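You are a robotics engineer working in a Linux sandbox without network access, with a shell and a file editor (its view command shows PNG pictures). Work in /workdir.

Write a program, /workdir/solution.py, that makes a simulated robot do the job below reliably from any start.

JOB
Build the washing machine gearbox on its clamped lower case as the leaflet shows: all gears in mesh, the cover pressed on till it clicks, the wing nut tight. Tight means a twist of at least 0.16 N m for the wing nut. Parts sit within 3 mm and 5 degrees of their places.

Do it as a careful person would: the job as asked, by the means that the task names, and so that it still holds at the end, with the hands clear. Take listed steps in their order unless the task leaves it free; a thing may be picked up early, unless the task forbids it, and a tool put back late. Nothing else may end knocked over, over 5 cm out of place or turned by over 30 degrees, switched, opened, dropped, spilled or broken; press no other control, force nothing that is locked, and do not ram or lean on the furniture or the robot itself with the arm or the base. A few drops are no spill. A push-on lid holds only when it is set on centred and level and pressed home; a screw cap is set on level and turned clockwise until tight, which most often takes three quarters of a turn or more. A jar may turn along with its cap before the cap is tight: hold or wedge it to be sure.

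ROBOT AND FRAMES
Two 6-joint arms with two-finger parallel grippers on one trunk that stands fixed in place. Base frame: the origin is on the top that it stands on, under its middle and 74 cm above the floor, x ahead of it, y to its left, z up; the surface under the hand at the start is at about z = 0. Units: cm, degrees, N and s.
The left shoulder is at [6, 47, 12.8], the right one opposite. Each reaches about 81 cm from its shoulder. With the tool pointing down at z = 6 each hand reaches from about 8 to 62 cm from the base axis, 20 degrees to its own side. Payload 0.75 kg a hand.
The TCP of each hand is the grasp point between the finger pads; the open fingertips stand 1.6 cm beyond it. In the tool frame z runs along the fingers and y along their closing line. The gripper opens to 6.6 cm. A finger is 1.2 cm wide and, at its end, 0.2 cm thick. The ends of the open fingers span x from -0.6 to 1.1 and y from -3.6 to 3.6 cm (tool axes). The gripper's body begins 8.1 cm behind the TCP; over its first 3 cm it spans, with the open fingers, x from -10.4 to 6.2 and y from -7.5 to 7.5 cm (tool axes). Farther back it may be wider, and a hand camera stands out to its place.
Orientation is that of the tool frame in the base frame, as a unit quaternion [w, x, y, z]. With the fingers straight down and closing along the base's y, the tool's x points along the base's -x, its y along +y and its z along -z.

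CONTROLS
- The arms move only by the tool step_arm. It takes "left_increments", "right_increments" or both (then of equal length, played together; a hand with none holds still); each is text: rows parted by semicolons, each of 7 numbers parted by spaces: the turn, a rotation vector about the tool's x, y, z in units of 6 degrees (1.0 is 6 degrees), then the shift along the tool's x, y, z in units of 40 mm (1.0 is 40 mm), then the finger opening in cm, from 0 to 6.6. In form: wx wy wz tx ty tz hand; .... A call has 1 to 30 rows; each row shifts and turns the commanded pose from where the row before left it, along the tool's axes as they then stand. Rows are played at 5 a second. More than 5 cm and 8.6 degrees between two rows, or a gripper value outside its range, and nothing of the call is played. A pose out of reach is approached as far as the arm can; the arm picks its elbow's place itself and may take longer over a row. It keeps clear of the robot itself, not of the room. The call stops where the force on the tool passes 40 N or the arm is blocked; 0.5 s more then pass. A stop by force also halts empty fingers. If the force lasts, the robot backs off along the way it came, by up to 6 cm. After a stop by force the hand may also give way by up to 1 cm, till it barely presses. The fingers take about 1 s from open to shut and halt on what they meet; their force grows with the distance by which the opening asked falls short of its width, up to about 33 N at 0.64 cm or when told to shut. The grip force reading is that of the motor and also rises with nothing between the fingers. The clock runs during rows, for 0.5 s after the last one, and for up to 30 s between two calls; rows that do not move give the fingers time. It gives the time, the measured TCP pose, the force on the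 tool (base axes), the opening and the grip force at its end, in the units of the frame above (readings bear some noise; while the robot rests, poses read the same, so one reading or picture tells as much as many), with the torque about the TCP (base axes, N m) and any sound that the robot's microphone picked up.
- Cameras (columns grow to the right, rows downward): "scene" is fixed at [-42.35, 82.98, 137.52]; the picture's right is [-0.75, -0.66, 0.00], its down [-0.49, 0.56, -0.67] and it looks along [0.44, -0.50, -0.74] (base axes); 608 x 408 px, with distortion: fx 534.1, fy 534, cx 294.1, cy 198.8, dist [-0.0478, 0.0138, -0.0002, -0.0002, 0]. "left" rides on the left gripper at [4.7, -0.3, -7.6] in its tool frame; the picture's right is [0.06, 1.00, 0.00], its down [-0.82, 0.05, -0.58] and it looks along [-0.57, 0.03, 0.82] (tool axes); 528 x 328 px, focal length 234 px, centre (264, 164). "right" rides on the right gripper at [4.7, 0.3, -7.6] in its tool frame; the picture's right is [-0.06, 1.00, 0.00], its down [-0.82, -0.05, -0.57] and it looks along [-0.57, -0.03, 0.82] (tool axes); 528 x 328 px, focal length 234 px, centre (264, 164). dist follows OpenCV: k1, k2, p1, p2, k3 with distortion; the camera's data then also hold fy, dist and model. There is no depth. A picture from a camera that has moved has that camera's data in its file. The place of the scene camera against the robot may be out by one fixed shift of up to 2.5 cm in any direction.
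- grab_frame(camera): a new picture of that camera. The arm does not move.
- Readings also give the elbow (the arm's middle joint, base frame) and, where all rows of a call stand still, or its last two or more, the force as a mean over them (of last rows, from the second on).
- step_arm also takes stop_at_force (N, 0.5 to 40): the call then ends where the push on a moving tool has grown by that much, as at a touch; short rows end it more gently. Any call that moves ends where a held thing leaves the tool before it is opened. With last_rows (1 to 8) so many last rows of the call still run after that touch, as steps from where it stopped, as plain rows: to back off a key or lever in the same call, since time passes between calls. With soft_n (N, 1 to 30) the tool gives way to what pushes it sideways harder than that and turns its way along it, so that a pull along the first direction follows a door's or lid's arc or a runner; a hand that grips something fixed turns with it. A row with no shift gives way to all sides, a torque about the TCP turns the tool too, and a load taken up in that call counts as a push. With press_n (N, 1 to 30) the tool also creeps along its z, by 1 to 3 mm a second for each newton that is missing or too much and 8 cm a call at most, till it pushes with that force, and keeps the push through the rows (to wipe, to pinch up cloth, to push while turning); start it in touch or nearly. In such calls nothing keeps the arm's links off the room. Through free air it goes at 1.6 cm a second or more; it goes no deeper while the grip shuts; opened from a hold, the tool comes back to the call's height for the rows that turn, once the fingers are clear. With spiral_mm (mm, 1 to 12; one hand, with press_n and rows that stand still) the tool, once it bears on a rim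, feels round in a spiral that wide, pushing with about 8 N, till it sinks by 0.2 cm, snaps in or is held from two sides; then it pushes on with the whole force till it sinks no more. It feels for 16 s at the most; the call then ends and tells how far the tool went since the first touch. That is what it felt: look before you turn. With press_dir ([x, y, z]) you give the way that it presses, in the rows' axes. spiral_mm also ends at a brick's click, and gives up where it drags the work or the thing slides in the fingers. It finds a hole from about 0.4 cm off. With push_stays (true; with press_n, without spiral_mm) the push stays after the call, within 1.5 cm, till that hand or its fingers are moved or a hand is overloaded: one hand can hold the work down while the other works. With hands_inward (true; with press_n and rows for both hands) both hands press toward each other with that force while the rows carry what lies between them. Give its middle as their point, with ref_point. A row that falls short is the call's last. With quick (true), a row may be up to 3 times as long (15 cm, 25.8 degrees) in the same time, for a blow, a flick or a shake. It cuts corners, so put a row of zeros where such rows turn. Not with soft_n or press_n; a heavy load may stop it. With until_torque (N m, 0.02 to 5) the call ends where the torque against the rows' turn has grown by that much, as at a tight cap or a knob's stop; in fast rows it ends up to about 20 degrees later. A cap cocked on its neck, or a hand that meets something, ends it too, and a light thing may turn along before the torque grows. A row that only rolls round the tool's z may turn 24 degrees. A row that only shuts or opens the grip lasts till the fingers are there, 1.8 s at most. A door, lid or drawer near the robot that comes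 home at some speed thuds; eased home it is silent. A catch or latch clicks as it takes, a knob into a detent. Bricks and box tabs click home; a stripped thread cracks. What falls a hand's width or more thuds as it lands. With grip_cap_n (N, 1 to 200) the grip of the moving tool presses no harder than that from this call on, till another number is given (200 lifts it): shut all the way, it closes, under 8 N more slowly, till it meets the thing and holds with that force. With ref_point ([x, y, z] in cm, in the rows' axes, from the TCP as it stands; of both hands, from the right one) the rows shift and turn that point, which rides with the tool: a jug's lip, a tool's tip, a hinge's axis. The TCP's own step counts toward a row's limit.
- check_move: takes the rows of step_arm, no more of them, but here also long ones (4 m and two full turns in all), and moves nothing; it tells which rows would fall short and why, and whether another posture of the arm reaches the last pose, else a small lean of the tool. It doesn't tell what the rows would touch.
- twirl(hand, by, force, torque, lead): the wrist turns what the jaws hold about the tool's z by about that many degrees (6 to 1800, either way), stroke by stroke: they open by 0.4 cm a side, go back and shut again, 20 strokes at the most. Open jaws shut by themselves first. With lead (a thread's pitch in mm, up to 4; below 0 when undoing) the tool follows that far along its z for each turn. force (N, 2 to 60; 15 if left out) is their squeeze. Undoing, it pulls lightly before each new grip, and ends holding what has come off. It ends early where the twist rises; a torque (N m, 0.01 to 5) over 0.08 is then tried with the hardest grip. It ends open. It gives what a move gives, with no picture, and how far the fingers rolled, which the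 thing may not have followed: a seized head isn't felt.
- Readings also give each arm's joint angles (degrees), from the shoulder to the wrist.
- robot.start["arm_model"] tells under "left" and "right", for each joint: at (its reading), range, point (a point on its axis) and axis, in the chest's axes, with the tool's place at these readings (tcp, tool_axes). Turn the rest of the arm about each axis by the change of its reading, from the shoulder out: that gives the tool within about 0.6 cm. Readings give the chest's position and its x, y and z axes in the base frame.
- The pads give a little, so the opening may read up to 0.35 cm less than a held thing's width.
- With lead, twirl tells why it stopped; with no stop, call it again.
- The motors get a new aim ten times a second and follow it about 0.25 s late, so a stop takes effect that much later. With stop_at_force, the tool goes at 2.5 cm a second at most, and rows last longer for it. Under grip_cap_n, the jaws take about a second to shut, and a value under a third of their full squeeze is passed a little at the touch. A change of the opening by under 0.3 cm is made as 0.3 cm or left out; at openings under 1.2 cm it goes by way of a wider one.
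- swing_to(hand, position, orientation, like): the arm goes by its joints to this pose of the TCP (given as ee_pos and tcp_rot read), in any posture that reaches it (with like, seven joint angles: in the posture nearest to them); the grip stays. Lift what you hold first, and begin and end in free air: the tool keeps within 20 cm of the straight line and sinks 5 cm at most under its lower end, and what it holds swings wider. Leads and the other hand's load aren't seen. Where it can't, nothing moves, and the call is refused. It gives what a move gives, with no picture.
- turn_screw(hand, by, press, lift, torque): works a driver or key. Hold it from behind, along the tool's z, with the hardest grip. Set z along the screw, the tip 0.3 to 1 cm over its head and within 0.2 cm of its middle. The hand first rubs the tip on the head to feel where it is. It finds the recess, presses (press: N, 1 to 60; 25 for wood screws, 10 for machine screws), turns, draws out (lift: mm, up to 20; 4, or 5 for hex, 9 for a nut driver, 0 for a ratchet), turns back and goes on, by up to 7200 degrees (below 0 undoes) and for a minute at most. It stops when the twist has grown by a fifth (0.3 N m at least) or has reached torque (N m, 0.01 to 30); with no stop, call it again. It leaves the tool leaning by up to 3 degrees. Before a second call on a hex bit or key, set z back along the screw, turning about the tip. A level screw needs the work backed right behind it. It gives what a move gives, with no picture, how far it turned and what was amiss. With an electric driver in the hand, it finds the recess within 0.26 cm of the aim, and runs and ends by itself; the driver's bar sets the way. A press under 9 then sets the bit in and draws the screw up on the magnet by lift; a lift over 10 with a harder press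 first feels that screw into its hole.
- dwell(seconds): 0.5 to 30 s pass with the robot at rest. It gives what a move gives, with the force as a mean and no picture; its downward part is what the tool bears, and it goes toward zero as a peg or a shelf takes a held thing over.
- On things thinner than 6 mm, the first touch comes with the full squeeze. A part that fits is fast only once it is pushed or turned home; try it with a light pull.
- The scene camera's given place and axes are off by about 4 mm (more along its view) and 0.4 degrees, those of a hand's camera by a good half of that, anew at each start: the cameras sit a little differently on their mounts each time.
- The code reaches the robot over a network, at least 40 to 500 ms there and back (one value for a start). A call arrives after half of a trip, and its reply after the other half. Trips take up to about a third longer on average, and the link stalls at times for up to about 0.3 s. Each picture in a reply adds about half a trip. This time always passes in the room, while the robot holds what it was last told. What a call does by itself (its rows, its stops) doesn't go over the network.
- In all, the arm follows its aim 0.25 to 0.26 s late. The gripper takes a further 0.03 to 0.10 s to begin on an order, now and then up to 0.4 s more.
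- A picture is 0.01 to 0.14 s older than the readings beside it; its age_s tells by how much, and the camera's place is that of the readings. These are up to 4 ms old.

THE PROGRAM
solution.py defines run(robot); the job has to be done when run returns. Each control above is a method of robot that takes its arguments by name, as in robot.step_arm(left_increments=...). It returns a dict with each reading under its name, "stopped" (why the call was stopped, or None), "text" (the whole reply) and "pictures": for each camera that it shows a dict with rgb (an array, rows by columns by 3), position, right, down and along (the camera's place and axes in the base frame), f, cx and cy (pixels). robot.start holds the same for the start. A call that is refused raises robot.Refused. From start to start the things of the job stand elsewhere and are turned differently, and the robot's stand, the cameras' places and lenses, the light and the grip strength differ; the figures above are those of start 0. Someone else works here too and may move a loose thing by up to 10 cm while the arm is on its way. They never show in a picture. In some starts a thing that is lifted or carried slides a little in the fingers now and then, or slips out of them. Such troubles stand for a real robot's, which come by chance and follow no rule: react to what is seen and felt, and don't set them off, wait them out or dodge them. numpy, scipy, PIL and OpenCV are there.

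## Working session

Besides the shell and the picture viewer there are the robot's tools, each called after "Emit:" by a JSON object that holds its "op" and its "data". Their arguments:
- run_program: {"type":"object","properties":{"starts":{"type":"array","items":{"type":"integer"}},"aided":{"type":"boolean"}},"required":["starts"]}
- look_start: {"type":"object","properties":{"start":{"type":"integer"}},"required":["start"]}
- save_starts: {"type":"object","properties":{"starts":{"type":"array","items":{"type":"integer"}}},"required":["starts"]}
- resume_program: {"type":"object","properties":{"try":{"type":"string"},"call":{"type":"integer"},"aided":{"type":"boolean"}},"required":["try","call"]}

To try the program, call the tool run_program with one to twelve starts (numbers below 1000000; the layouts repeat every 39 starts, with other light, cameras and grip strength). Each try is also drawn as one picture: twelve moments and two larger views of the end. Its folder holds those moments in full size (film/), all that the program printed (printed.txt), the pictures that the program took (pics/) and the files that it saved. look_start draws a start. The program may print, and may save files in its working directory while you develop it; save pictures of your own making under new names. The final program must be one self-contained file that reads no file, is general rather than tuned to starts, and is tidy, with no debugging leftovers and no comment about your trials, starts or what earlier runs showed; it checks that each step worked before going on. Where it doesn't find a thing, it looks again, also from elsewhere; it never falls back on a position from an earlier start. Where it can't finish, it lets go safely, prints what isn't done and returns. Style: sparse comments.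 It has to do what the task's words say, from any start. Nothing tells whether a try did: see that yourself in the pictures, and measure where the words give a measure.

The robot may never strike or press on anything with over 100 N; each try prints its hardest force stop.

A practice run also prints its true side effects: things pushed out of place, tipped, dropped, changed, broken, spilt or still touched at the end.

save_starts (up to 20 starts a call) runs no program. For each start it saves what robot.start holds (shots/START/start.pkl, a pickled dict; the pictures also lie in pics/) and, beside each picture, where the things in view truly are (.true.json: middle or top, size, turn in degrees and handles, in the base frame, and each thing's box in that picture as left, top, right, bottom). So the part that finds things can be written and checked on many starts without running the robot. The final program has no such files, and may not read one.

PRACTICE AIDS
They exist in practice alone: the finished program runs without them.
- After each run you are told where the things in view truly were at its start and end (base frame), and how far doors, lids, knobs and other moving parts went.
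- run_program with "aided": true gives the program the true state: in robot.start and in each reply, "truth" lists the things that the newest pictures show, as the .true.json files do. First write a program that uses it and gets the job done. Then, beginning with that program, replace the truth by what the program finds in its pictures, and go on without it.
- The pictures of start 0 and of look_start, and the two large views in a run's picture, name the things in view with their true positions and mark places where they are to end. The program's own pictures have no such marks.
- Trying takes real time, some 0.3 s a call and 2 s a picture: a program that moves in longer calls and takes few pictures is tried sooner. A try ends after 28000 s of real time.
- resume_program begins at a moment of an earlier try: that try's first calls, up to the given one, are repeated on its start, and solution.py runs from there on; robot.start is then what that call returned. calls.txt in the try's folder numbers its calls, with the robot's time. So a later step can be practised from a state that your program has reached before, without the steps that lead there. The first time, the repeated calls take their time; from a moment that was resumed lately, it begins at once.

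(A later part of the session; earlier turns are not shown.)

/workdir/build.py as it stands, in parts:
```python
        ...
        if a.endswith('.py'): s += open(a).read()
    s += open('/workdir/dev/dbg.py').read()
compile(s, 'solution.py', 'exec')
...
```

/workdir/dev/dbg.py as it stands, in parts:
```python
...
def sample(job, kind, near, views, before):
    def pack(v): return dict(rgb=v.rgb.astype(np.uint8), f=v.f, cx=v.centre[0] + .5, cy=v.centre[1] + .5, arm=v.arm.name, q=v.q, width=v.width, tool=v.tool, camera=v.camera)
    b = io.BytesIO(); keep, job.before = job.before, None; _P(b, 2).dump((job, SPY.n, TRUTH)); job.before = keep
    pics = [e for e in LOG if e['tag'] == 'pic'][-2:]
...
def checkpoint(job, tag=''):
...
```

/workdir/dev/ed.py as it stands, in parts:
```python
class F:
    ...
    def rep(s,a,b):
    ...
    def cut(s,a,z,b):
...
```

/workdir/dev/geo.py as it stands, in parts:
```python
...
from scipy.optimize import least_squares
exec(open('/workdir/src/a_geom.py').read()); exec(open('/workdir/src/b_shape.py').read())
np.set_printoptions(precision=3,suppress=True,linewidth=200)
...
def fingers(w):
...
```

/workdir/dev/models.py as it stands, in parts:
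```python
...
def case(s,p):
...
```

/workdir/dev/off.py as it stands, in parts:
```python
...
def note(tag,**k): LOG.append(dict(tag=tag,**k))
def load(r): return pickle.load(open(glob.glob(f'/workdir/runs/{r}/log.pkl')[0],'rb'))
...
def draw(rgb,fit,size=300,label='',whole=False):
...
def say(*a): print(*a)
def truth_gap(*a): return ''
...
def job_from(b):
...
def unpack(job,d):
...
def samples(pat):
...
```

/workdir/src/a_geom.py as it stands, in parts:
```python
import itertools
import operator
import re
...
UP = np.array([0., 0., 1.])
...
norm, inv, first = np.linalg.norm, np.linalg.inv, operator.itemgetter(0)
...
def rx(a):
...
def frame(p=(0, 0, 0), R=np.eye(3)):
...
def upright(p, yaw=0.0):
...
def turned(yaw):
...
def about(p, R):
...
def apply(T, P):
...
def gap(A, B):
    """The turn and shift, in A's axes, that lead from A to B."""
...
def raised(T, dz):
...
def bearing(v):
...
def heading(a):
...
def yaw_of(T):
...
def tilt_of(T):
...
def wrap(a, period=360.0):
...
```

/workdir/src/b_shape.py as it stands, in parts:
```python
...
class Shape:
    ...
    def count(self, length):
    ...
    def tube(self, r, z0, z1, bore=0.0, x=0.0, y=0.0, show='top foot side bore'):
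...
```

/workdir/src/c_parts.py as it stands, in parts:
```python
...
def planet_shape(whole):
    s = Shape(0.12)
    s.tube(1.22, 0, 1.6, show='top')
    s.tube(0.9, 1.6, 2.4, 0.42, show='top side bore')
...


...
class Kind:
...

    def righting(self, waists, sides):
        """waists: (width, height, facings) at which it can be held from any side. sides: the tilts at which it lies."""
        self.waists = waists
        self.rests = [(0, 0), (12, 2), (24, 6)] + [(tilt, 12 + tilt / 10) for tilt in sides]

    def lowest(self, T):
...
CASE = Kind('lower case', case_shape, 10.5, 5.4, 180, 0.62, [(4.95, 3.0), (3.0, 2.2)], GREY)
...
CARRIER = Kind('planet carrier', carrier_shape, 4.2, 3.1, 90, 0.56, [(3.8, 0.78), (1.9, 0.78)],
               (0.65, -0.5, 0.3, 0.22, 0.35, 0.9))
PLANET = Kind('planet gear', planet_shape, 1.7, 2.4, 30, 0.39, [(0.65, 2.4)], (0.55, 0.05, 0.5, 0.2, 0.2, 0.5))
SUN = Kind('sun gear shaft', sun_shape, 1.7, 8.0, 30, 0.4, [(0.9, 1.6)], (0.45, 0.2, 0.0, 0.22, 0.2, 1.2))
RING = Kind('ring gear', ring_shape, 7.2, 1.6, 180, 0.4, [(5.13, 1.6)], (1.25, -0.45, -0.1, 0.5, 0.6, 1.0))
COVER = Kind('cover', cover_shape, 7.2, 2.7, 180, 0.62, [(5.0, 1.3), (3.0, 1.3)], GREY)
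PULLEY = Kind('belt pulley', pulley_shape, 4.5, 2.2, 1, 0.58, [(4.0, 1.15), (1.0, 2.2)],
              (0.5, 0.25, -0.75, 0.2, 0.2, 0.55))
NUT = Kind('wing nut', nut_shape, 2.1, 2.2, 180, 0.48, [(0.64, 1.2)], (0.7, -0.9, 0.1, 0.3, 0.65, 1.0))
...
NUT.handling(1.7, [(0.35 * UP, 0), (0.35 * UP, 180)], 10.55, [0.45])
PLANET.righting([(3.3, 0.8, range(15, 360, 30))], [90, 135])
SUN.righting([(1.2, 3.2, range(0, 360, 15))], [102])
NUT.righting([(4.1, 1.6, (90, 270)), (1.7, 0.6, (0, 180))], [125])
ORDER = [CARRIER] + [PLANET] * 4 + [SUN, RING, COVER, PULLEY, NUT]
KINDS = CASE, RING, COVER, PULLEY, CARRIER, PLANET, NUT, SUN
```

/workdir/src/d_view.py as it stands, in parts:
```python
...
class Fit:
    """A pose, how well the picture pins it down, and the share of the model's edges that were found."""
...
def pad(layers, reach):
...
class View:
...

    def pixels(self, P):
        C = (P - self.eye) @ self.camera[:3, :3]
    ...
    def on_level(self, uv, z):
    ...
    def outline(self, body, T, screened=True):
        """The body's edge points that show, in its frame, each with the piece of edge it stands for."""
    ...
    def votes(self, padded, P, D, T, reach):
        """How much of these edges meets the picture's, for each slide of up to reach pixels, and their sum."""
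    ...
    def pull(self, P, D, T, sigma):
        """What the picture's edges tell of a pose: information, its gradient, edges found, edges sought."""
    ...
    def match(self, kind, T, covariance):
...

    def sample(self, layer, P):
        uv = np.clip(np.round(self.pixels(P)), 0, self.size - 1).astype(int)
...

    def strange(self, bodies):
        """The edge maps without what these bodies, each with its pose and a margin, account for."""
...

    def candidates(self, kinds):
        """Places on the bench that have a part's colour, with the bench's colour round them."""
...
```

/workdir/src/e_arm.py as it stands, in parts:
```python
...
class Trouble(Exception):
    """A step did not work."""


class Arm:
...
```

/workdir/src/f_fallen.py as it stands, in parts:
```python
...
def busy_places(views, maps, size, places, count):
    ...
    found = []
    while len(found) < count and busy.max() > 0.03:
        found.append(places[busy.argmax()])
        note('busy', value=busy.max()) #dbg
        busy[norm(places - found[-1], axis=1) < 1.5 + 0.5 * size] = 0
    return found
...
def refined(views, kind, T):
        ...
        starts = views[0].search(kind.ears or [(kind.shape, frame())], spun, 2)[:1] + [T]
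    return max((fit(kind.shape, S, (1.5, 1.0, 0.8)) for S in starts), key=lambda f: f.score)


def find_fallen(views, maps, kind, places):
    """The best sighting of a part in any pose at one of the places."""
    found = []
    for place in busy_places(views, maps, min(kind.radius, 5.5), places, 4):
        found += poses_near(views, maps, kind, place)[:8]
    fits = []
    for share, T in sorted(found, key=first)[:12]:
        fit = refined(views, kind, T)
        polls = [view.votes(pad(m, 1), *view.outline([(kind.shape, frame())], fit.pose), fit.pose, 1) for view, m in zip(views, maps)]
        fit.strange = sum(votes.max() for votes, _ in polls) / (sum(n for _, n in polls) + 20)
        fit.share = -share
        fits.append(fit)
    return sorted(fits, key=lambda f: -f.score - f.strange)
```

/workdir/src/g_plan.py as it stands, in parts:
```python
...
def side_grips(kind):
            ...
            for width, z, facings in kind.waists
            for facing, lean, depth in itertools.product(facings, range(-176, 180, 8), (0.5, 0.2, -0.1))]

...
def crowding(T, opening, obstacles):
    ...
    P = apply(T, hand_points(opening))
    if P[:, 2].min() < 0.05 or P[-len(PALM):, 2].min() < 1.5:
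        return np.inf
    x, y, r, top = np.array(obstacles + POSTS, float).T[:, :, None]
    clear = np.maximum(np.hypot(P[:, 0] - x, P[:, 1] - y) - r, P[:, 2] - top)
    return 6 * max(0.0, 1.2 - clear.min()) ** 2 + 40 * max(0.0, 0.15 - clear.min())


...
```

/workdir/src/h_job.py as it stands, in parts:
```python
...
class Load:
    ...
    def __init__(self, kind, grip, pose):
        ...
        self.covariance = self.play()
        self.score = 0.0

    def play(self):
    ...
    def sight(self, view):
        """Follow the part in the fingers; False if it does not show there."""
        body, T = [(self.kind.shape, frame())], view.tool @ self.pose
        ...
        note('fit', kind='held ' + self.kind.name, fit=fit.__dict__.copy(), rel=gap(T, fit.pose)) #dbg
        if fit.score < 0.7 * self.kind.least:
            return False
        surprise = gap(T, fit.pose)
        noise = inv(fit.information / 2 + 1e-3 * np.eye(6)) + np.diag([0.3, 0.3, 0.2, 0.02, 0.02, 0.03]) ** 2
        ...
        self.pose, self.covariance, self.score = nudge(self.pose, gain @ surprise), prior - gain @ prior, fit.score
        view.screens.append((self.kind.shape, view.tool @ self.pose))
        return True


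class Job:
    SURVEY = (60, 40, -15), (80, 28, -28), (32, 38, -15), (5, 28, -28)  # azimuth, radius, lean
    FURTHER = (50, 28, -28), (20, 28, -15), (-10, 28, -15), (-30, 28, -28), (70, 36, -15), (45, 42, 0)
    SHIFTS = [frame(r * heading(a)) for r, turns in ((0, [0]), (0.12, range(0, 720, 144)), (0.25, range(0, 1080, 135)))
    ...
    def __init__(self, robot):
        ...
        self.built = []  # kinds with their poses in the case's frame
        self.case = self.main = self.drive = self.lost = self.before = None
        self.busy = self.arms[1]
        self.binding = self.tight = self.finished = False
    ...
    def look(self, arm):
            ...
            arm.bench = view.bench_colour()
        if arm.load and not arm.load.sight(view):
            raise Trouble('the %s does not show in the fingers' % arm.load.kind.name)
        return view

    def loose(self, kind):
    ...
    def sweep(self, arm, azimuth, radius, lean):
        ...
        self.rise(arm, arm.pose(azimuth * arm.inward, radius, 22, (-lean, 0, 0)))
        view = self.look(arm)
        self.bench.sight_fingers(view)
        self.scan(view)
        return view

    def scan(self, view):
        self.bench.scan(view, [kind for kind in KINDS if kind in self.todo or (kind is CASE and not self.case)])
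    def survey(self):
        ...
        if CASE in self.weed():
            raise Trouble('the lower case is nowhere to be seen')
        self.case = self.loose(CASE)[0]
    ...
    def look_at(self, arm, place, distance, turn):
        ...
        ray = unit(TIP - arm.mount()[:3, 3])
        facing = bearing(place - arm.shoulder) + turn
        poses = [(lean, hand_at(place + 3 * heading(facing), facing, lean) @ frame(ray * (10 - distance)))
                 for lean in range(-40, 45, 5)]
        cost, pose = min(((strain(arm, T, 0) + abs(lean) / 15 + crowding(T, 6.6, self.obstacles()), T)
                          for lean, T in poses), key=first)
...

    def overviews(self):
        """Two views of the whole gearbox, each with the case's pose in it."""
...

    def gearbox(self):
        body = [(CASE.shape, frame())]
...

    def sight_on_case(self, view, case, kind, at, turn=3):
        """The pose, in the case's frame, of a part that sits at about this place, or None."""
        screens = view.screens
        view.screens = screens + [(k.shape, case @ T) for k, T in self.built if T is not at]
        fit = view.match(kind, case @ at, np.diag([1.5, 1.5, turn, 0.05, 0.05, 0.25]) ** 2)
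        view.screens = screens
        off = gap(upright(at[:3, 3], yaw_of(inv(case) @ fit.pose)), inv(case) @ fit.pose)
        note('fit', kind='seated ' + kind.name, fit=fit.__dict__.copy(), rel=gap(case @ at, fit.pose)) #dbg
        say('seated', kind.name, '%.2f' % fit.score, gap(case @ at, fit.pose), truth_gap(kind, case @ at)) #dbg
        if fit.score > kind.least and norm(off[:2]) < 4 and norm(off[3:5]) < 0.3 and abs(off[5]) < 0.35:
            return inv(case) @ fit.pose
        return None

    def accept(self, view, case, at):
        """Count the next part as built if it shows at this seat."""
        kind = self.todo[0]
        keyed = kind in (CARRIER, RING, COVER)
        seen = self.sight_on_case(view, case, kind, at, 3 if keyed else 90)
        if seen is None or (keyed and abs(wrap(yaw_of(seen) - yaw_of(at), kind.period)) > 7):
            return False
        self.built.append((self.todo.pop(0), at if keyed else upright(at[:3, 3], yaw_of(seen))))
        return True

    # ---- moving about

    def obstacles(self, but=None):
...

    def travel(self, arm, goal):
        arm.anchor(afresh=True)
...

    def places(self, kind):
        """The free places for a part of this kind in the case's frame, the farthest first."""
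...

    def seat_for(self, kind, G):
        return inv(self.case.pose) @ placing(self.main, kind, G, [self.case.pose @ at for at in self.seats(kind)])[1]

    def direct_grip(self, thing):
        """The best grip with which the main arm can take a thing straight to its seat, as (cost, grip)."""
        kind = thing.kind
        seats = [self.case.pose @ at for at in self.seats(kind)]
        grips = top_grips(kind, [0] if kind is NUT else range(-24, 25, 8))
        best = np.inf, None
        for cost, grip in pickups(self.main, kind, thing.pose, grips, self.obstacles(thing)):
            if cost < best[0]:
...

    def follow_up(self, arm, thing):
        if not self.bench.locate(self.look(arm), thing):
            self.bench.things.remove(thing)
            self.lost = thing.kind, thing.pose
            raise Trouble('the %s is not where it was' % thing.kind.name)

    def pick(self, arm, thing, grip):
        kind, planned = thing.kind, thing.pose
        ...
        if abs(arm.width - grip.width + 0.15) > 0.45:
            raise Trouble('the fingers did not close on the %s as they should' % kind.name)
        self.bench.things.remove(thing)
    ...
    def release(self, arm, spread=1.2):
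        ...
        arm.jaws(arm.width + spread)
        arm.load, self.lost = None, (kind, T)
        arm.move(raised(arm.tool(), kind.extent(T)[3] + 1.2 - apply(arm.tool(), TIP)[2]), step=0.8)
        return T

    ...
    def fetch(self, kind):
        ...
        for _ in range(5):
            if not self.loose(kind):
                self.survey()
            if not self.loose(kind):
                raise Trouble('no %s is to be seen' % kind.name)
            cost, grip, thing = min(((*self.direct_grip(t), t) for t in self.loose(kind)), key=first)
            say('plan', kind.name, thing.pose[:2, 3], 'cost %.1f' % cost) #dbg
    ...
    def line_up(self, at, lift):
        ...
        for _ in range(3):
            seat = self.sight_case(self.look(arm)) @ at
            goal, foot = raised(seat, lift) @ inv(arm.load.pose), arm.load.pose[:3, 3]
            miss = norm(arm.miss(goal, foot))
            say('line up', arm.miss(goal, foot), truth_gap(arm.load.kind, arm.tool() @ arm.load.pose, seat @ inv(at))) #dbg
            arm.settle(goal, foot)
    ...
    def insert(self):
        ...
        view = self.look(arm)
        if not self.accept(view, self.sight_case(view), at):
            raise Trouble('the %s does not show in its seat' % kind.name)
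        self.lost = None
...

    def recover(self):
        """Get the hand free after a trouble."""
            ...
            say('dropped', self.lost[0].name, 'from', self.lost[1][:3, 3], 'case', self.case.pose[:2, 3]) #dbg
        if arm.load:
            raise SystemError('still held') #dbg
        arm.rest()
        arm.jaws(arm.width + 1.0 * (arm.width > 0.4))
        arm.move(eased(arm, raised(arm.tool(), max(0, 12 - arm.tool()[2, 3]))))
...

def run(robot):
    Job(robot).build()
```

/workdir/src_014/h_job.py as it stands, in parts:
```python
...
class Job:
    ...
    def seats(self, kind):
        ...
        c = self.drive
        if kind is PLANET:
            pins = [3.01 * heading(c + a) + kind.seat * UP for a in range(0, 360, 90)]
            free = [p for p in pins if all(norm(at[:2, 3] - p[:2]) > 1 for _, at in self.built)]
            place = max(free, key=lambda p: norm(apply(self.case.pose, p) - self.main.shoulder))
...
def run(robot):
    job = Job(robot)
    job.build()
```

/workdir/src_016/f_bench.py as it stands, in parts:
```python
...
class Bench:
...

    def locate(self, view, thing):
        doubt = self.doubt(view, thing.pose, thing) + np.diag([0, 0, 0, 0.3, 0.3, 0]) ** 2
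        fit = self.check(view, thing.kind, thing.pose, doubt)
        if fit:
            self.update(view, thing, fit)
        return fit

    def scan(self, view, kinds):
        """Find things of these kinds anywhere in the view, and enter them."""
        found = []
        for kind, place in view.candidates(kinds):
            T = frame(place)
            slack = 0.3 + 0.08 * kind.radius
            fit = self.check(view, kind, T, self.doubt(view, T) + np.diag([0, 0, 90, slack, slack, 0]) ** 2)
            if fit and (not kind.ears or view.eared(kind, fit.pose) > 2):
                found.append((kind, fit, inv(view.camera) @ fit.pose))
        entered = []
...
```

View /workdir/tmp/a.png

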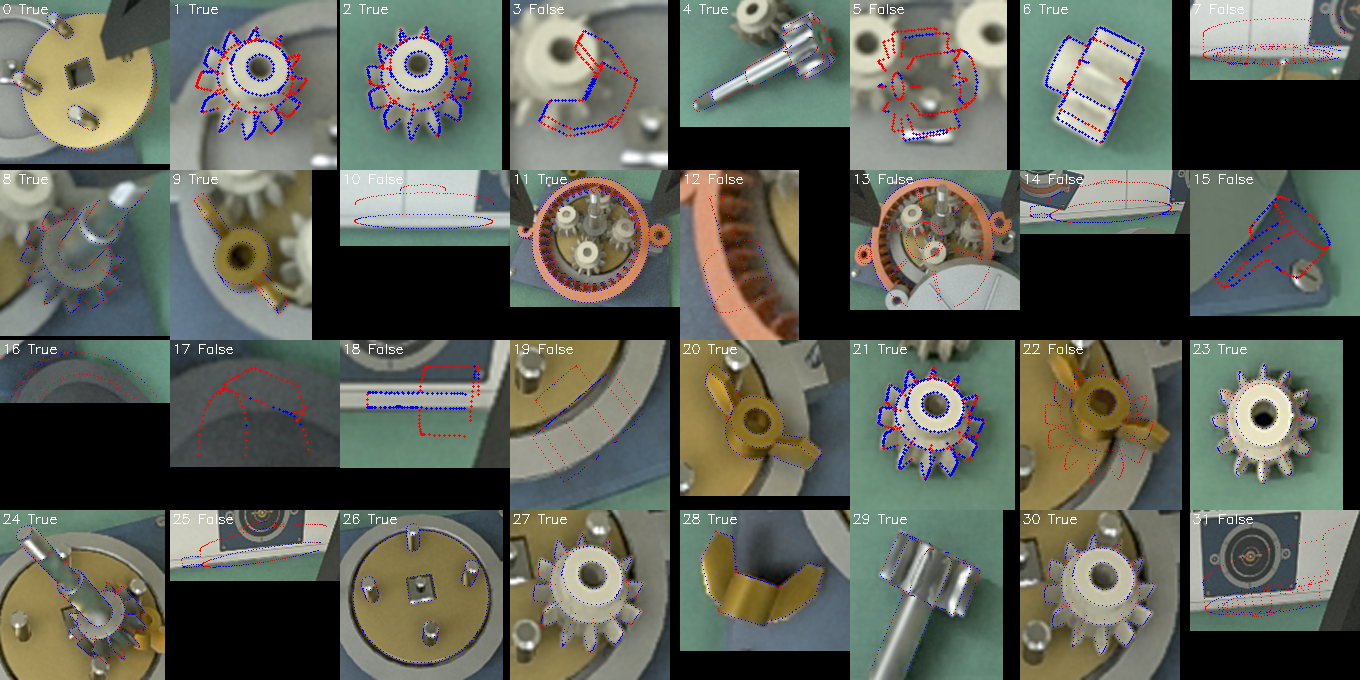

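```bash
cd /workdir && cat > tmp/e.py <<'EOF'
import sys; sys.path.insert(0,'dev')
from ed import F
F('src/a_geom.py').rep("import itertools\n","import copy\nimport itertools\n")
v=F('src/d_view.py')
v.cut("    def strange(", "    def candidates(", '''    def strange(self, kind, bodies, area):
        """The edge maps without what lies outside an area of the bench, what is not this kind's colour,
        and what the bodies, each with its pose and a margin, account for."""
        inside = np.kron(area(self.on_level(self.grid(), 0)), np.ones((2, 2), np.float32))
        keep = cv2.erode(self.clear() * inside, np.ones((9, 9)))
        if kind not in (SUN, COVER):  # bare metal mirrors what is round it
            keep *= cv2.dilate(self.likeness(kind.tint * [[1, 1, 1], [1.5, 1.5, 2]]), np.ones((5, 5)))
        for body, T, margin in bodies:
            P, D = self.outline(body, T)
            ends = [np.round(self.pixels(apply(T, P + k * D))).astype(np.int32) for k in (-0.5, 0.5)]
            stroke = 2 + int(2 * margin * self.f / norm(T[:3, 3] - self.eye))
            cv2.polylines(keep, list(np.stack(ends, 1)), False, 0, stroke)
        return self.slants * keep

''')
v.rep('''    def pixels(self, P):''','''    def behind(self, body, T):
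        """This view, with the body at T hiding what lies behind it."""
        view = copy.copy(self)
        view.screens = self.screens + [(shape, T @ at) for shape, at in body]
        return view

    def pixels(self, P):''')
f=F('src/f_fallen.py')
f.cut("def find_fallen(", None, '''def find_fallen(views, maps, kind, places):
    """Sightings of a part in any pose at the places, which must rest on edges that nothing else explains."""
    spots = busy_places(views, maps, min(kind.radius, 5.5), places, 5)
    found = sorted((pair for place in spots for pair in poses_near(views, maps, kind, place)[:6]), key=first)
    body, fits = [(kind.shape, frame())], []
    for _, T in found[:14]:
        fit = refined(views, kind, T)
        polls = [view.votes(pad(m, 1), *view.outline(body, fit.pose), fit.pose, 1) for view, m in zip(views, maps)]
        fit.strange = sum(votes.max() for votes, _ in polls) / (sum(n for _, n in polls) + 20) #dbg
        if sum(votes.max() - 0.12 * n for votes, n in polls) > 3 and kind.lowest(fit.pose) > -0.7:
            fits.append(fit)
    return fits
''').rep("        note('busy', value=busy.max()) #dbg\n","").rep("busy.max() > 0.03","busy.max() > 0.15 / size")
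b=F('src/f_bench.py')
b.cut("    def locate(", "    def scan(", '''    def locate(self, view, thing):
        kind, T = thing.kind, thing.pose
        doubt = self.doubt(view, T, thing) + np.diag([0, 0, 0, 0.3, 0.3, 0.3 * thing.fallen]) ** 2
        if thing.fallen:
            body = [(kind.shape, frame())]
            starts = [T] + view.search(body, [T @ turned(a) for a in (-8, 0, 8)], 24)[:2]
            fit = max((view.fit(body, S, T, doubt) for S in starts), key=lambda f: f.score)
            note('fit', kind='fallen ' + kind.name, fit=fit.__dict__.copy()) #dbg
            fit = fit if fit.score > 0.8 * kind.least else None
        else:
            fit = self.check(view, kind, T, doubt)
        if fit:
            self.update(view, thing, fit)
        return fit

''')
F('src/e_arm.py').rep('''    """A step did not work."""
''','''    """A step did not work, but may the next time."""


class Hopeless(Exception):
    """The job cannot be finished."""
''')
F('src/c_parts.py').rep('''    def righting(self, waists, sides):
        """waists: (width, height, facings) at which it can be held from any side. sides: the tilts at which it lies."""
        self.waists = waists
        self.rests = [(0, 0), (12, 2), (24, 6)] + [(tilt, 12 + tilt / 10) for tilt in sides]
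''','''    def righting(self, waists, tipping, sides):
        """waists: (width, height, facings) at which it can be held from any side.
        tipping: the tilt from which it falls back on its foot. sides: the tilts at which it lies still."""
        self.waists = waists
        self.rests = [(tilt, (tilt / 10) ** 2) for tilt in np.linspace(0, tipping, 4)]
        self.rests += [(tilt, 20 + tilt / 10) for tilt in sides]
''').rep("30))], [90, 135])","30))], 33, [90, 135])").rep("15))], [102])","15))], 24, [102])").rep("(0, 180))], [125])","(0, 180))], 35, [125])")
g=F('src/g_plan.py')
g.rep("range(-176, 180, 8), (0.5, 0.2, -0.1))","range(-174, 181, 6), (0.5, 0.2))")
g.rep('''    if P[:, 2].min() < 0.05 or P[-len(PALM):, 2].min() < 1.5:
        return np.inf
''','''    tips, palm = P[:, 2].min(), P[-len(PALM):, 2].min()
    if tips < -0.45 or palm < 1.0:
        return np.inf
''').rep('''    clear = np.maximum(np.hypot(P[:, 0] - x, P[:, 1] - y) - r, P[:, 2] - top)
    return 6 * max(0.0, 1.2 - clear.min()) ** 2 + 40 * max(0.0, 0.15 - clear.min())
''','''    clear = np.maximum(np.hypot(P[:, 0] - x, P[:, 1] - y) - r, P[:, 2] - top).min()
    return 6 * max(0, 1.2 - clear) ** 2 + 30 * (max(0, 0.15 - clear) + max(0, 0.05 - tips)) + max(0, 3 - palm)
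''')
j=F('src/h_job.py')
j.rep("        self.score = 0.0\n","        self.score, self.seen = 0.0, False\n")
j.rep('''"""Follow the part in the fingers; False if it does not show there."""''','''"""Follow the part as it sits or slides in the fingers."""''')
j.rep('''        if fit.score < 0.7 * self.kind.least:
            return False
''','''        self.seen = fit.score > 0.7 * self.kind.least
        if not self.seen:
            return
''').rep('''view.tool @ self.pose))
        return True
''','''view.tool @ self.pose))
''')
j.rep('''        if arm.load and not arm.load.sight(view):
            raise Trouble('the %s does not show in the fingers' % arm.load.kind.name)
        return view
''','''        if arm.load:
            arm.load.sight(view)
        return view
''')
j.rep("self.lost = self.before = None\n","self.lost = None\n        self.refuted = []  # poses at which a closer look found nothing\n")
j.rep("raise Trouble('the lower case is nowhere","raise Hopeless('the lower case is nowhere")
j.rep("crowding(T, 6.6, self.obstacles()), T)","crowding(T, 6.6, obstacles), T)").rep("        facing = bearing(place - arm.shoulder) + turn\n","        facing, obstacles = bearing(place - arm.shoulder) + turn, self.surroundings()\n")
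j.cut("    def overviews(", "    def gearbox(", '''    def arm_for(self, place):
        return min(self.arms, key=lambda arm: max(45, norm((place - arm.shoulder)[:2])) - 10 * (arm is self.main))

    def in_reach(self, P):
        """Which of these points of the bench lie before the leaflet and where an arm can get at them."""
        x, y = P[..., 0], P[..., 1]
        free = (x > 0) & ((x < self.case.pose[0, 3] + 12.5) | (abs(y - self.case.pose[1, 3]) > 28))
        return (free & np.all([np.hypot(x - a, y - b) > r for a, b, r, _ in POSTS], axis=0)
                & np.any([np.hypot(x - arm.shoulder[0], y - arm.shoulder[1]) < 68 for arm in self.arms], axis=0)
                & (abs(y - self.case.pose[1, 3]) < 46))

    def strange(self, view, kind):
        known = [([(t.kind.shape, frame())], t.pose, 0.6) for t in self.bench.things if t is not self.case]
        gearbox = [(CASE.shape, frame())] + [(k.shape, at) for k, at in self.built]
        return view.strange(kind, known + [(gearbox, self.case.pose, 0.1)], self.in_reach)

    def examine(self, kind, place):
        """Look from two sides for a part that lies anyhow near this place; gives the best sighting."""
        views = []
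        for turn in (-45, 45):
            views.append(self.look_at(self.arm_for(place), place, 21 + kind.radius, turn))
            self.sight_case(views[-1])
        views[0].place()
        places = np.mgrid[-8:8:0.5, -8:8:0.5, 0.5:12:0.5].reshape(3, -1).T + place * [1, 1, 0]
        x, y, r, top = np.array(self.obstacles()).T
        floor = (top * (np.hypot(x - places[:, :1], y - places[:, 1:2]) < r + kind.radius)).max(1)
        maps = [self.strange(view, kind) for view in views]
        sample(self, kind, place, views, None) #dbg
        fits = find_fallen(views, maps, kind, places[places[:, 2] < floor + 2])
        for fit in fits:
            fit.score -= 0.1 * sum(norm(T[:3, 3] - fit.pose[:3, 3]) < 1.5 for T in self.refuted)
            fit.score *= not any(k is kind and norm((self.case.pose @ at - fit.pose)[:3, 3]) < 1.5 for k, at in self.built)
        best = max(fits or [Fit(frame(place))], key=lambda f: f.score)
        say('examine', place, '%.2f' % best.score, best.pose[:3, 3], truth_gap(kind, best.pose)) #dbg
        return best

    def wide_views(self, near):
        """Views of the bench round a place, then of all of it."""
        for offset, turn in (((0, 0), 0), ((0, 0), 70), ((0, 0), -70), ((-14, 0), 0), ((0, 16), 0), ((0, -16), 0)):
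            place = near + [*offset, 0]
            view = self.look_at(self.arm_for(place), place, 32, turn)
            self.sight_case(view)
            self.scan(view)
            yield view
        for spots in (self.SURVEY, self.FURTHER):
            for arm, spot in itertools.product(self.arms, spots):
                yield self.sweep(arm, *spot)

    def suspects(self, view, kind, near):
        """Places in the view at which something lies that is not accounted for, the nearest first."""
        places = view.on_level(view.grid(), 1.5).reshape(-1, 3)
        places = places[(norm(places - view.eye, axis=1) < 1.7 * view.eye[2]) & (norm(places - near, axis=1) < 45)]
        found = busy_places([view], [self.strange(view, kind)], min(kind.radius + 1, 5.5), places, 6)
        return sorted(found, key=lambda place: norm(place - near))

    def take_in(self, kind, T):
        """Enter a part that has turned up again, be it in its very seat."""
        if not any(self.accept(at, inv(self.case.pose) @ T) for at in self.free_seats(kind)):
            self.bench.add(kind, T, 0.4, tilt_of(T) > 3.5 or T[2, 3] > 0.4).evidence = 1.0

    def search(self):
        """Look for the lost part round the place where it last was, then over the whole bench."""
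        kind, near = self.lost[0], self.lost[1][:3, 3] * [1, 1, 0]
        missing, tried, best = self.weed().count(kind), [], Fit(None)
        for view in self.wide_views(near) if missing else ():
            if self.weed().count(kind) < missing:
                for thing in self.loose(kind):
                    if not thing.fallen and any(thing.distance(T[:3, 3]) < 1.5 for T in self.refuted):
                        thing.fallen = True
                        self.bench.loosen(thing, 0.4, 5)
                return
            gearbox = [self.case.pose[:3, 3] + 3 * UP] * int(self.case.distance(near) < 7)
            for place in gearbox + self.suspects(view, kind, near):
                while all(norm((place - other)[:2]) > 4 for other in tried):
                    tried.append(place)
                    fit = self.examine(kind, place)
                    if fit.score > max(0.4, best.score - 0.1):
                        best, place = fit, apply(fit.pose, kind.middle)
                if best.score > 0.52:
                    return self.take_in(kind, best.pose)
        if missing and best.pose is None:
            raise Hopeless('the %s is nowhere to be seen' % kind.name)
        if missing:
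            self.take_in(kind, best.pose)

''')
j.cut("    def sight_on_case(", "    # ---- moving about", '''    def sight_on_case(self, view, case, kind, at, turn=3):
        """The pose, in the case's frame, of a part that sits at about this place, or None."""
        view = view.behind([(k.shape, T) for k, T in self.built if T is not at], case)
        fit = view.match(kind, case @ at, np.diag([1.5, 1.5, turn, 0.05, 0.05, 0.25]) ** 2)
        note('fit', kind='seated ' + kind.name, fit=fit.__dict__.copy(), rel=gap(case @ at, fit.pose)) #dbg
        say('seated', kind.name, '%.2f' % fit.score, gap(case @ at, fit.pose), truth_gap(kind, case @ at)) #dbg
        seen = inv(case) @ fit.pose
        return seen if fit.score > kind.least and self.sits(at, seen) else None

    @staticmethod
    def sits(at, seen):
        off = seen[:3, 3] - at[:3, 3]
        return tilt_of(seen) < 4 and norm(off[:2]) < 0.3 and abs(off[2]) < 0.35

    def accept(self, at, seen):
        """Count the next part as built if it was seen in this seat."""
        kind = self.todo[0]
        if seen is None or not self.sits(at, seen):
            return False
        if kind in KEYED and abs(wrap(yaw_of(seen) - yaw_of(at), kind.period)) > 7:
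            return False
        self.built.append((self.todo.pop(0), at if kind in KEYED else upright(at[:3, 3], yaw_of(seen))))
        return True

''')
F('src/c_parts.py').rep("KINDS = ","KEYED = CARRIER, RING, COVER\nKINDS = ")
j.rep('''        if not self.accept(view, self.sight_case(view), at):
''','''        if not self.accept(at, self.sight_on_case(view, self.sight_case(view), kind, at, 3 if kind in KEYED else 90)):
''')
j.rep('''    def travel(self''','''    def surroundings(self, but=None):
        """The obstacles, and the room behind the case in which the leaflet leans."""
        x, y = self.case.pose[:2, 3]
        return self.obstacles(but) + [(x + 18 + 3 * k, y + dy, 4.5, 4 + 4 * k) for k in range(6) for dy in range(-18, 19, 4)]

    def travel(self''')
j.s=j.s.replace("self.obstacles(thing)","self.surroundings(thing)")
j.cut("    def places(self", "    def seat_for(", '''    def free_seats(self, kind):
        """The free seats for a kind in the case's frame, turned so that all teeth mesh, the farthest first."""
        turn = {CARRIER: self.drive, PLANET: 15 - 2 * self.drive, SUN: 4 * self.drive}.get(kind, 0)
        if kind is not PLANET:
            return [upright(kind.seat * UP, turn)]
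        pins = [3.01 * heading(self.drive + a) + kind.seat * UP for a in range(0, 360, 90)]
        pins.sort(key=lambda p: -norm(apply(self.case.pose, p) - self.main.shoulder))
        return [upright(p, turn) for p in pins if all(norm(at[:2, 3] - p[:2]) > 1 for _, at in self.built)]

    def seats(self, kind):
        """The next seat, in all the ways that the part may be turned in it."""
        seat = self.case.pose @ self.free_seats(kind)[0]
        return [seat @ turned(a) for a in range(0, 360, 15 if kind in (PULLEY, NUT) else kind.period)]

''')
j.rep("G, [self.case.pose @ at for at in self.seats(kind)])[1]","G, self.seats(kind))[1]").rep('''        kind = thing.kind
        seats = [self.case.pose @ at for at in self.seats(kind)]
''','''        kind, seats = thing.kind, self.seats(thing.kind)
''')
j.rep('''            self.lost = thing.kind, thing.pose
''','''            self.refuted.append(thing.pose)
            self.lost = thing.kind, thing.pose
''')
j.rep('''        self.look(arm)
        arm.failed.pop()
''','''        self.look(arm)
        arm.failed.pop()
        self.refuted = []
''')
j.rep('''            if not self.loose(kind):
                self.survey()
            if not self.loose(kind):
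                raise Trouble('no %s is to be seen' % kind.name)
''','''            if not self.loose(kind):
                self.lost = kind, self.case.pose
                raise Trouble('no %s has been seen' % kind.name)
''')
j.rep('''            seat = self.sight_case(self.look(arm)) @ at
''','''            seat = self.sight_case(self.look(arm)) @ at
            if not arm.load.seen:
                raise Trouble('the %s does not show in the fingers' % arm.load.kind.name)
''')
j.cut("    def recover(", "def run(", '''    def recover(self, failures):
        """Get the hand free after a trouble. A part that is home, or will not come away, stays where it is."""
        arm = self.busy
        arm.take(self.robot.dwell(seconds=1.0))
        if arm.emptied():
            self.lost, arm.load = (arm.load.kind, arm.tool() @ arm.load.pose), None
            say('dropped', self.lost[0].name, 'from', self.lost[1][:3, 3], 'case', self.case.pose[:2, 3]) #dbg
        if not arm.load:
            arm.rest()
            arm.jaws(arm.width + 1.0 * (arm.width > 0.4))
            return arm.move(eased(arm, raised(arm.tool(), max(0, 14 - arm.tool()[2, 3]))))
        kind, here = arm.load.kind, (arm.tool() @ arm.load.pose)[:3, 3]
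        obstacles = self.surroundings()
        _, T = setting_down(arm, kind, arm.load.grip, self.free_spots(arm, kind, here, obstacles), obstacles)
        if T is None or failures > 2 or norm(here - self.seats(kind)[0][:3, 3]) < 0.5:
            self.release(arm)
        else:
            self.put_down(arm, T)

    def step(self):
        if self.case is None:
            self.survey()
        elif self.drive is None:
            self.inspect_drive()
        elif self.lost:
            self.search()
            self.lost = None
        elif self.todo[:1] == [PULLEY] and not self.clicked():
            self.press_cover()
        elif self.todo:
            checkpoint(self) #dbg
            self.fetch(self.todo[0])
            self.insert()
        else:
            checkpoint(self, 'tighten') #dbg
            self.tighten()

    def build(self):
        troubles = failures = 0
        while not self.finished:
            try:
                if failures:
                    self.recover(failures)
                failures = 0
                if troubles >= self.PATIENCE:
                    raise Hopeless('too much has gone wrong')
                self.step()
            except (Trouble, self.robot.Refused) as trouble:
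                say('TROUBLE', trouble) #dbg
                troubles, failures = troubles + 1, failures + 1
                if failures > 6:
                    raise Hopeless(str(trouble))

    def withdraw(self):
        try:
            self.park(self.busy)
        except (Trouble, self.robot.Refused) as trouble:
            print('The hand is not clear:', trouble)

    def report(self):
        left = ['fitting the ' + kind.name for kind in self.todo]
        left += ['pressing the cover home'] * (not self.clicked()) + ['tightening the wing nut'] * (not self.finished)
        print('Not done: ' + ', '.join(left) if left else 'The gearbox is built.')


''')
j.rep("    Job(robot).build()\n",'''    job = Job(robot)
    try:
        job.build()
    except Hopeless as reason:
        print('Giving up:', reason)
    job.withdraw()
    job.report()
''').rep("class Job:\n","class Job:\n    PATIENCE = 30  # troubles\n")
d=F('dev/dbg.py')
d.s=d.s.replace("keep, job.before = job.before, None; ","").replace("; job.before = keep",""); d.rep("def sample(","def sample(")
EOF
python3 tmp/e.py && python3 build.py && cat > dev/t_fallen.py <<'EOF'
import sys; sys.path.insert(0,'/workdir/dev')
from off import *
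from multiprocessing import Pool
cv2.setNumThreads(1)
S=list(samples(sys.argv[1]))
def one(i):
    s=S[i]; job=job_from(s['job']); kind=[k for k in KINDS if k.name==s['kind']][0]
    views=[unpack(job,d) for d in s['views']]
    t0=time.process_time()
    maps=[job.strange(v,kind) for v in views]
    c=job.case.pose[:3,3] if s['before'] else s['near']*[1,1,0]
    places=np.mgrid[-8:8:.5,-8:8:.5,0.5:12:.5].reshape(3,-1).T+c
    x,y,r,top=np.array(job.obstacles()).T
    floor=(top*(np.hypot(x-places[:,:1],y-places[:,1:2])<r+kind.radius)).max(1)
    fits=sorted(find_fallen(views,maps,kind,places[places[:,2]<floor+2]),key=lambda f:-f.score)
    tr={(tuple(t['centre']),t['tilt']) for t in s['truth'] if s['kind'] in t['name']}
    out='%d %s %s %.0fs '%(i,s['name'][4:],kind.name[:9],time.process_time()-t0); ims=[]
    last=None
    for f in fits:
        mid=apply(f.pose,kind.height/2*UP)
        t=min(tr,key=lambda t:norm(mid-t[0])) if tr else (np.zeros(3),0)
        ok=norm(mid-t[0])<1.3 and abs(tilt_of(f.pose)-t[1])<12
        if last is None or ok!=last:
            out+='| %s s%.2f n%.2f d%.1f t%.0f/%.0f '%('OK' if ok else '--',f.score,f.strange,norm(mid-t[0]),tilt_of(f.pose),t[1])
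            if last is not None or ok: break
            v=views[0]; v.pull(*v.outline([(kind.shape,frame())],f.pose),f.pose,.8)
            ims.append(draw(v.rgb,dict(drawn=v.drawn),170,'%d %s'%(i,ok)))
        last=ok
    return out,ims
ids=[int(a) for a in sys.argv[2:]] or range(len(S))
with Pool(2) as p: R=p.map(one,ids,1)
for o,_ in R: print(o)
ims=sum((i for _,i in R),[])
if ims: grid(ims,8)
EOF
OMP_NUM_THREADS=1 OPENBLAS_NUM_THREADS=1 python3 dev/t_fallen.py '018*'
```

```text
2012 lines
0 0#70 planet ca 11s | OK s0.81 n0.46 d0.4 t35/34 
1 0#95 planet ge 18s | OK s0.57 n0.23 d0.3 t20/19 
2 0#113 planet ge 16s | OK s0.59 n0.34 d0.2 t1/0 
3 0#138 wing nut 24s | -- s0.40 n0.23 d24.3 t106/124 
4 0#161 sun gear  22s | OK s0.46 n0.38 d0.3 t102/102 
5 0#187 planet ge 19s | -- s0.51 n0.30 d0.8 t1/180 
6 0#228 planet ge 20s | OK s0.71 n0.48 d0.2 t93/90 
7 0#274 ring gear 14s 
8 10#238 sun gear  22s | OK s0.58 n0.22 d0.7 t0/0 
9 10#284 wing nut 21s | OK s0.65 n0.24 d0.6 t1/0 
10 10#313 belt pull 16s 
11 11#299 ring gear 25s | OK s0.65 n0.26 d0.4 t16/16 
12 11#343 wing nut 25s | -- s0.41 n0.17 d8.9 t90/124 
13 11#373 cover 24s | OK s0.65 n0.34 d0.4 t36/35 
14 12#357 cover 26s | OK s0.78 n0.27 d0.7 t51/52 
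15 12#383 wing nut 0s 
16 13#435 belt pull 14s | OK s0.88 n0.44 d0.7 t9/9 
17 13#462 wing nut 0s 
18 15#392 wing nut 1s 
19 4#94 planet ge 0s 
20 4#140 wing nut 25s | OK s0.78 n0.35 d0.3 t0/0 
21 4#160 planet ge 21s | OK s0.72 n0.38 d0.4 t1/0 
22 4#187 planet ge 0s 
23 4#208 planet ge 18s | OK s0.72 n0.39 d0.3 t1/0 
24 4#233 sun gear  23s | OK s0.68 n0.27 d0.3 t29/29 
25 4#263 cover 23s | -- s0.35 n0.17 d9.3 t61/18 
26 6#68 planet ca 11s | OK s0.88 n0.33 d0.5 t1/0 
27 6#173 planet ge 19s | OK s0.72 n0.31 d0.5 t1/0 
28 6#221 wing nut 22s | OK s0.74 n0.41 d0.5 t89/90 
29 6#240 sun gear  22s | OK s0.65 n0.36 d0.5 t101/102 
30 6#266 planet ge 19s | OK s0.73 n0.31 d0.5 t1/0 
31 6#317 ring gear 35s | OK s0.36 n0.22 d1.3 t25/18 
```

```bash
cd /workdir && cat > tmp/e.py <<'EOF'
import sys; sys.path.insert(0,'dev')
from ed import F
p=F('src/c_parts.py'); p.s=p.s.replace("s.tube(1.22, 0, 1.6, show='top')","s.tube(1.22, 0, 1.6, show='top foot')"); p.rep("KEYED = ","KEYED = ")
F('src/f_fallen.py').rep('''    return max((fit(''','''    if kind is PLANET:
        starts += [S @ about(0.8 * UP, rx(180)) for S in starts]
    return max((fit(''')
j=F('src/h_job.py')
j.cut("    def follow_up(", "    def pick(", '''    def doubt(self, thing, why):
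        self.bench.things.remove(thing)
        self.refuted.append(thing.pose)
        self.lost = thing.kind, thing.pose
        raise Trouble(why % thing.kind.name)

    def follow_up(self, arm, thing):
        view = self.look(arm)
        if not self.bench.locate(view.behind(self.gearbox(), raised(self.case.pose, -0.5)), thing):
            self.doubt(thing, 'the %s is not where it was')

''')
j.rep("raise Trouble('the fingers did not close on the %s as they should' % kind.name)","self.doubt(thing, 'the fingers did not close on the %s as they should')")
EOF
python3 tmp/e.py; OMP_NUM_THREADS=1 OPENBLAS_NUM_THREADS=1 python3 dev/t_fallen.py '018*' 1 2 5 6 21 23 27 30
cat > dev/e9.py <<'EOF'


_send, _insert = Arm.send, Job.insert
DROP = dict(at=None, done=set(), rng=None)
def _drop_insert(self):
    if DROP['rng'] is None: DROP['rng'] = np.random.default_rng(int(abs(self.case.pose[0, 3]) * 1e4))
    rng = DROP['rng']
    if len(self.built) not in DROP['done']:
        DROP['done'].add(len(self.built))
        DROP['at'] = (0, rng.uniform(0.35, 0.9)) if rng.random() < 0.75 else (rng.integers(1, 4), rng.random())
    try: _insert(self)
    finally: DROP['at'] = None
def _drop_send(self, rows, **o):
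    if DROP['at'] and self.load and self.opening == 0:
        k, f = DROP['at']; DROP['at'] = (k - 1, f) if k else None
        if k == 0:
            n = int(f * len(rows)); key = self.name + '_increments'
            if n > 20: _send(self, rows[:n - 20]); rows, n = rows[n - 20:], 20
            self.load, load = None, self.load
            a = [self.text(rows[:n])[key]] * (n > 0); self.opening = 6.6 if load.kind is not RING else 3.0
            b = self.text((list(rows[n:]) + [np.zeros(6)] * 2)[:2] + [np.zeros(6)] * 5)[key]
            self.aim = None
            try: self.call('step_arm', **{key: '; '.join(a + [b])})
            finally: self.load = load; load.grip = copy.copy(load.grip); load.grip.width = 9
            raise Trouble('forced drop')
    _send(self, rows, **o)
Arm.send, Job.insert = _drop_send, _drop_insert
EOF
python3 build.py dev/e9.py
```

```text
1 0#95 planet ge 21s | OK s0.57 n0.22 d0.3 t20/19 
2 0#113 planet ge 19s | OK s0.58 n0.33 d0.2 t0/0 
5 0#187 planet ge 22s | OK s0.58 n0.32 d0.3 t179/180 
6 0#228 planet ge 22s | OK s0.72 n0.49 d0.2 t91/90 
21 4#160 planet ge 22s | OK s0.71 n0.37 d0.4 t1/0 
23 4#208 planet ge 21s | OK s0.71 n0.38 d0.3 t1/0 
27 6#173 planet ge 22s | OK s0.70 n0.31 d0.5 t1/0 
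30 6#266 planet ge 23s | OK s0.71 n0.31 d0.5 t1/0 
2045 lines
```

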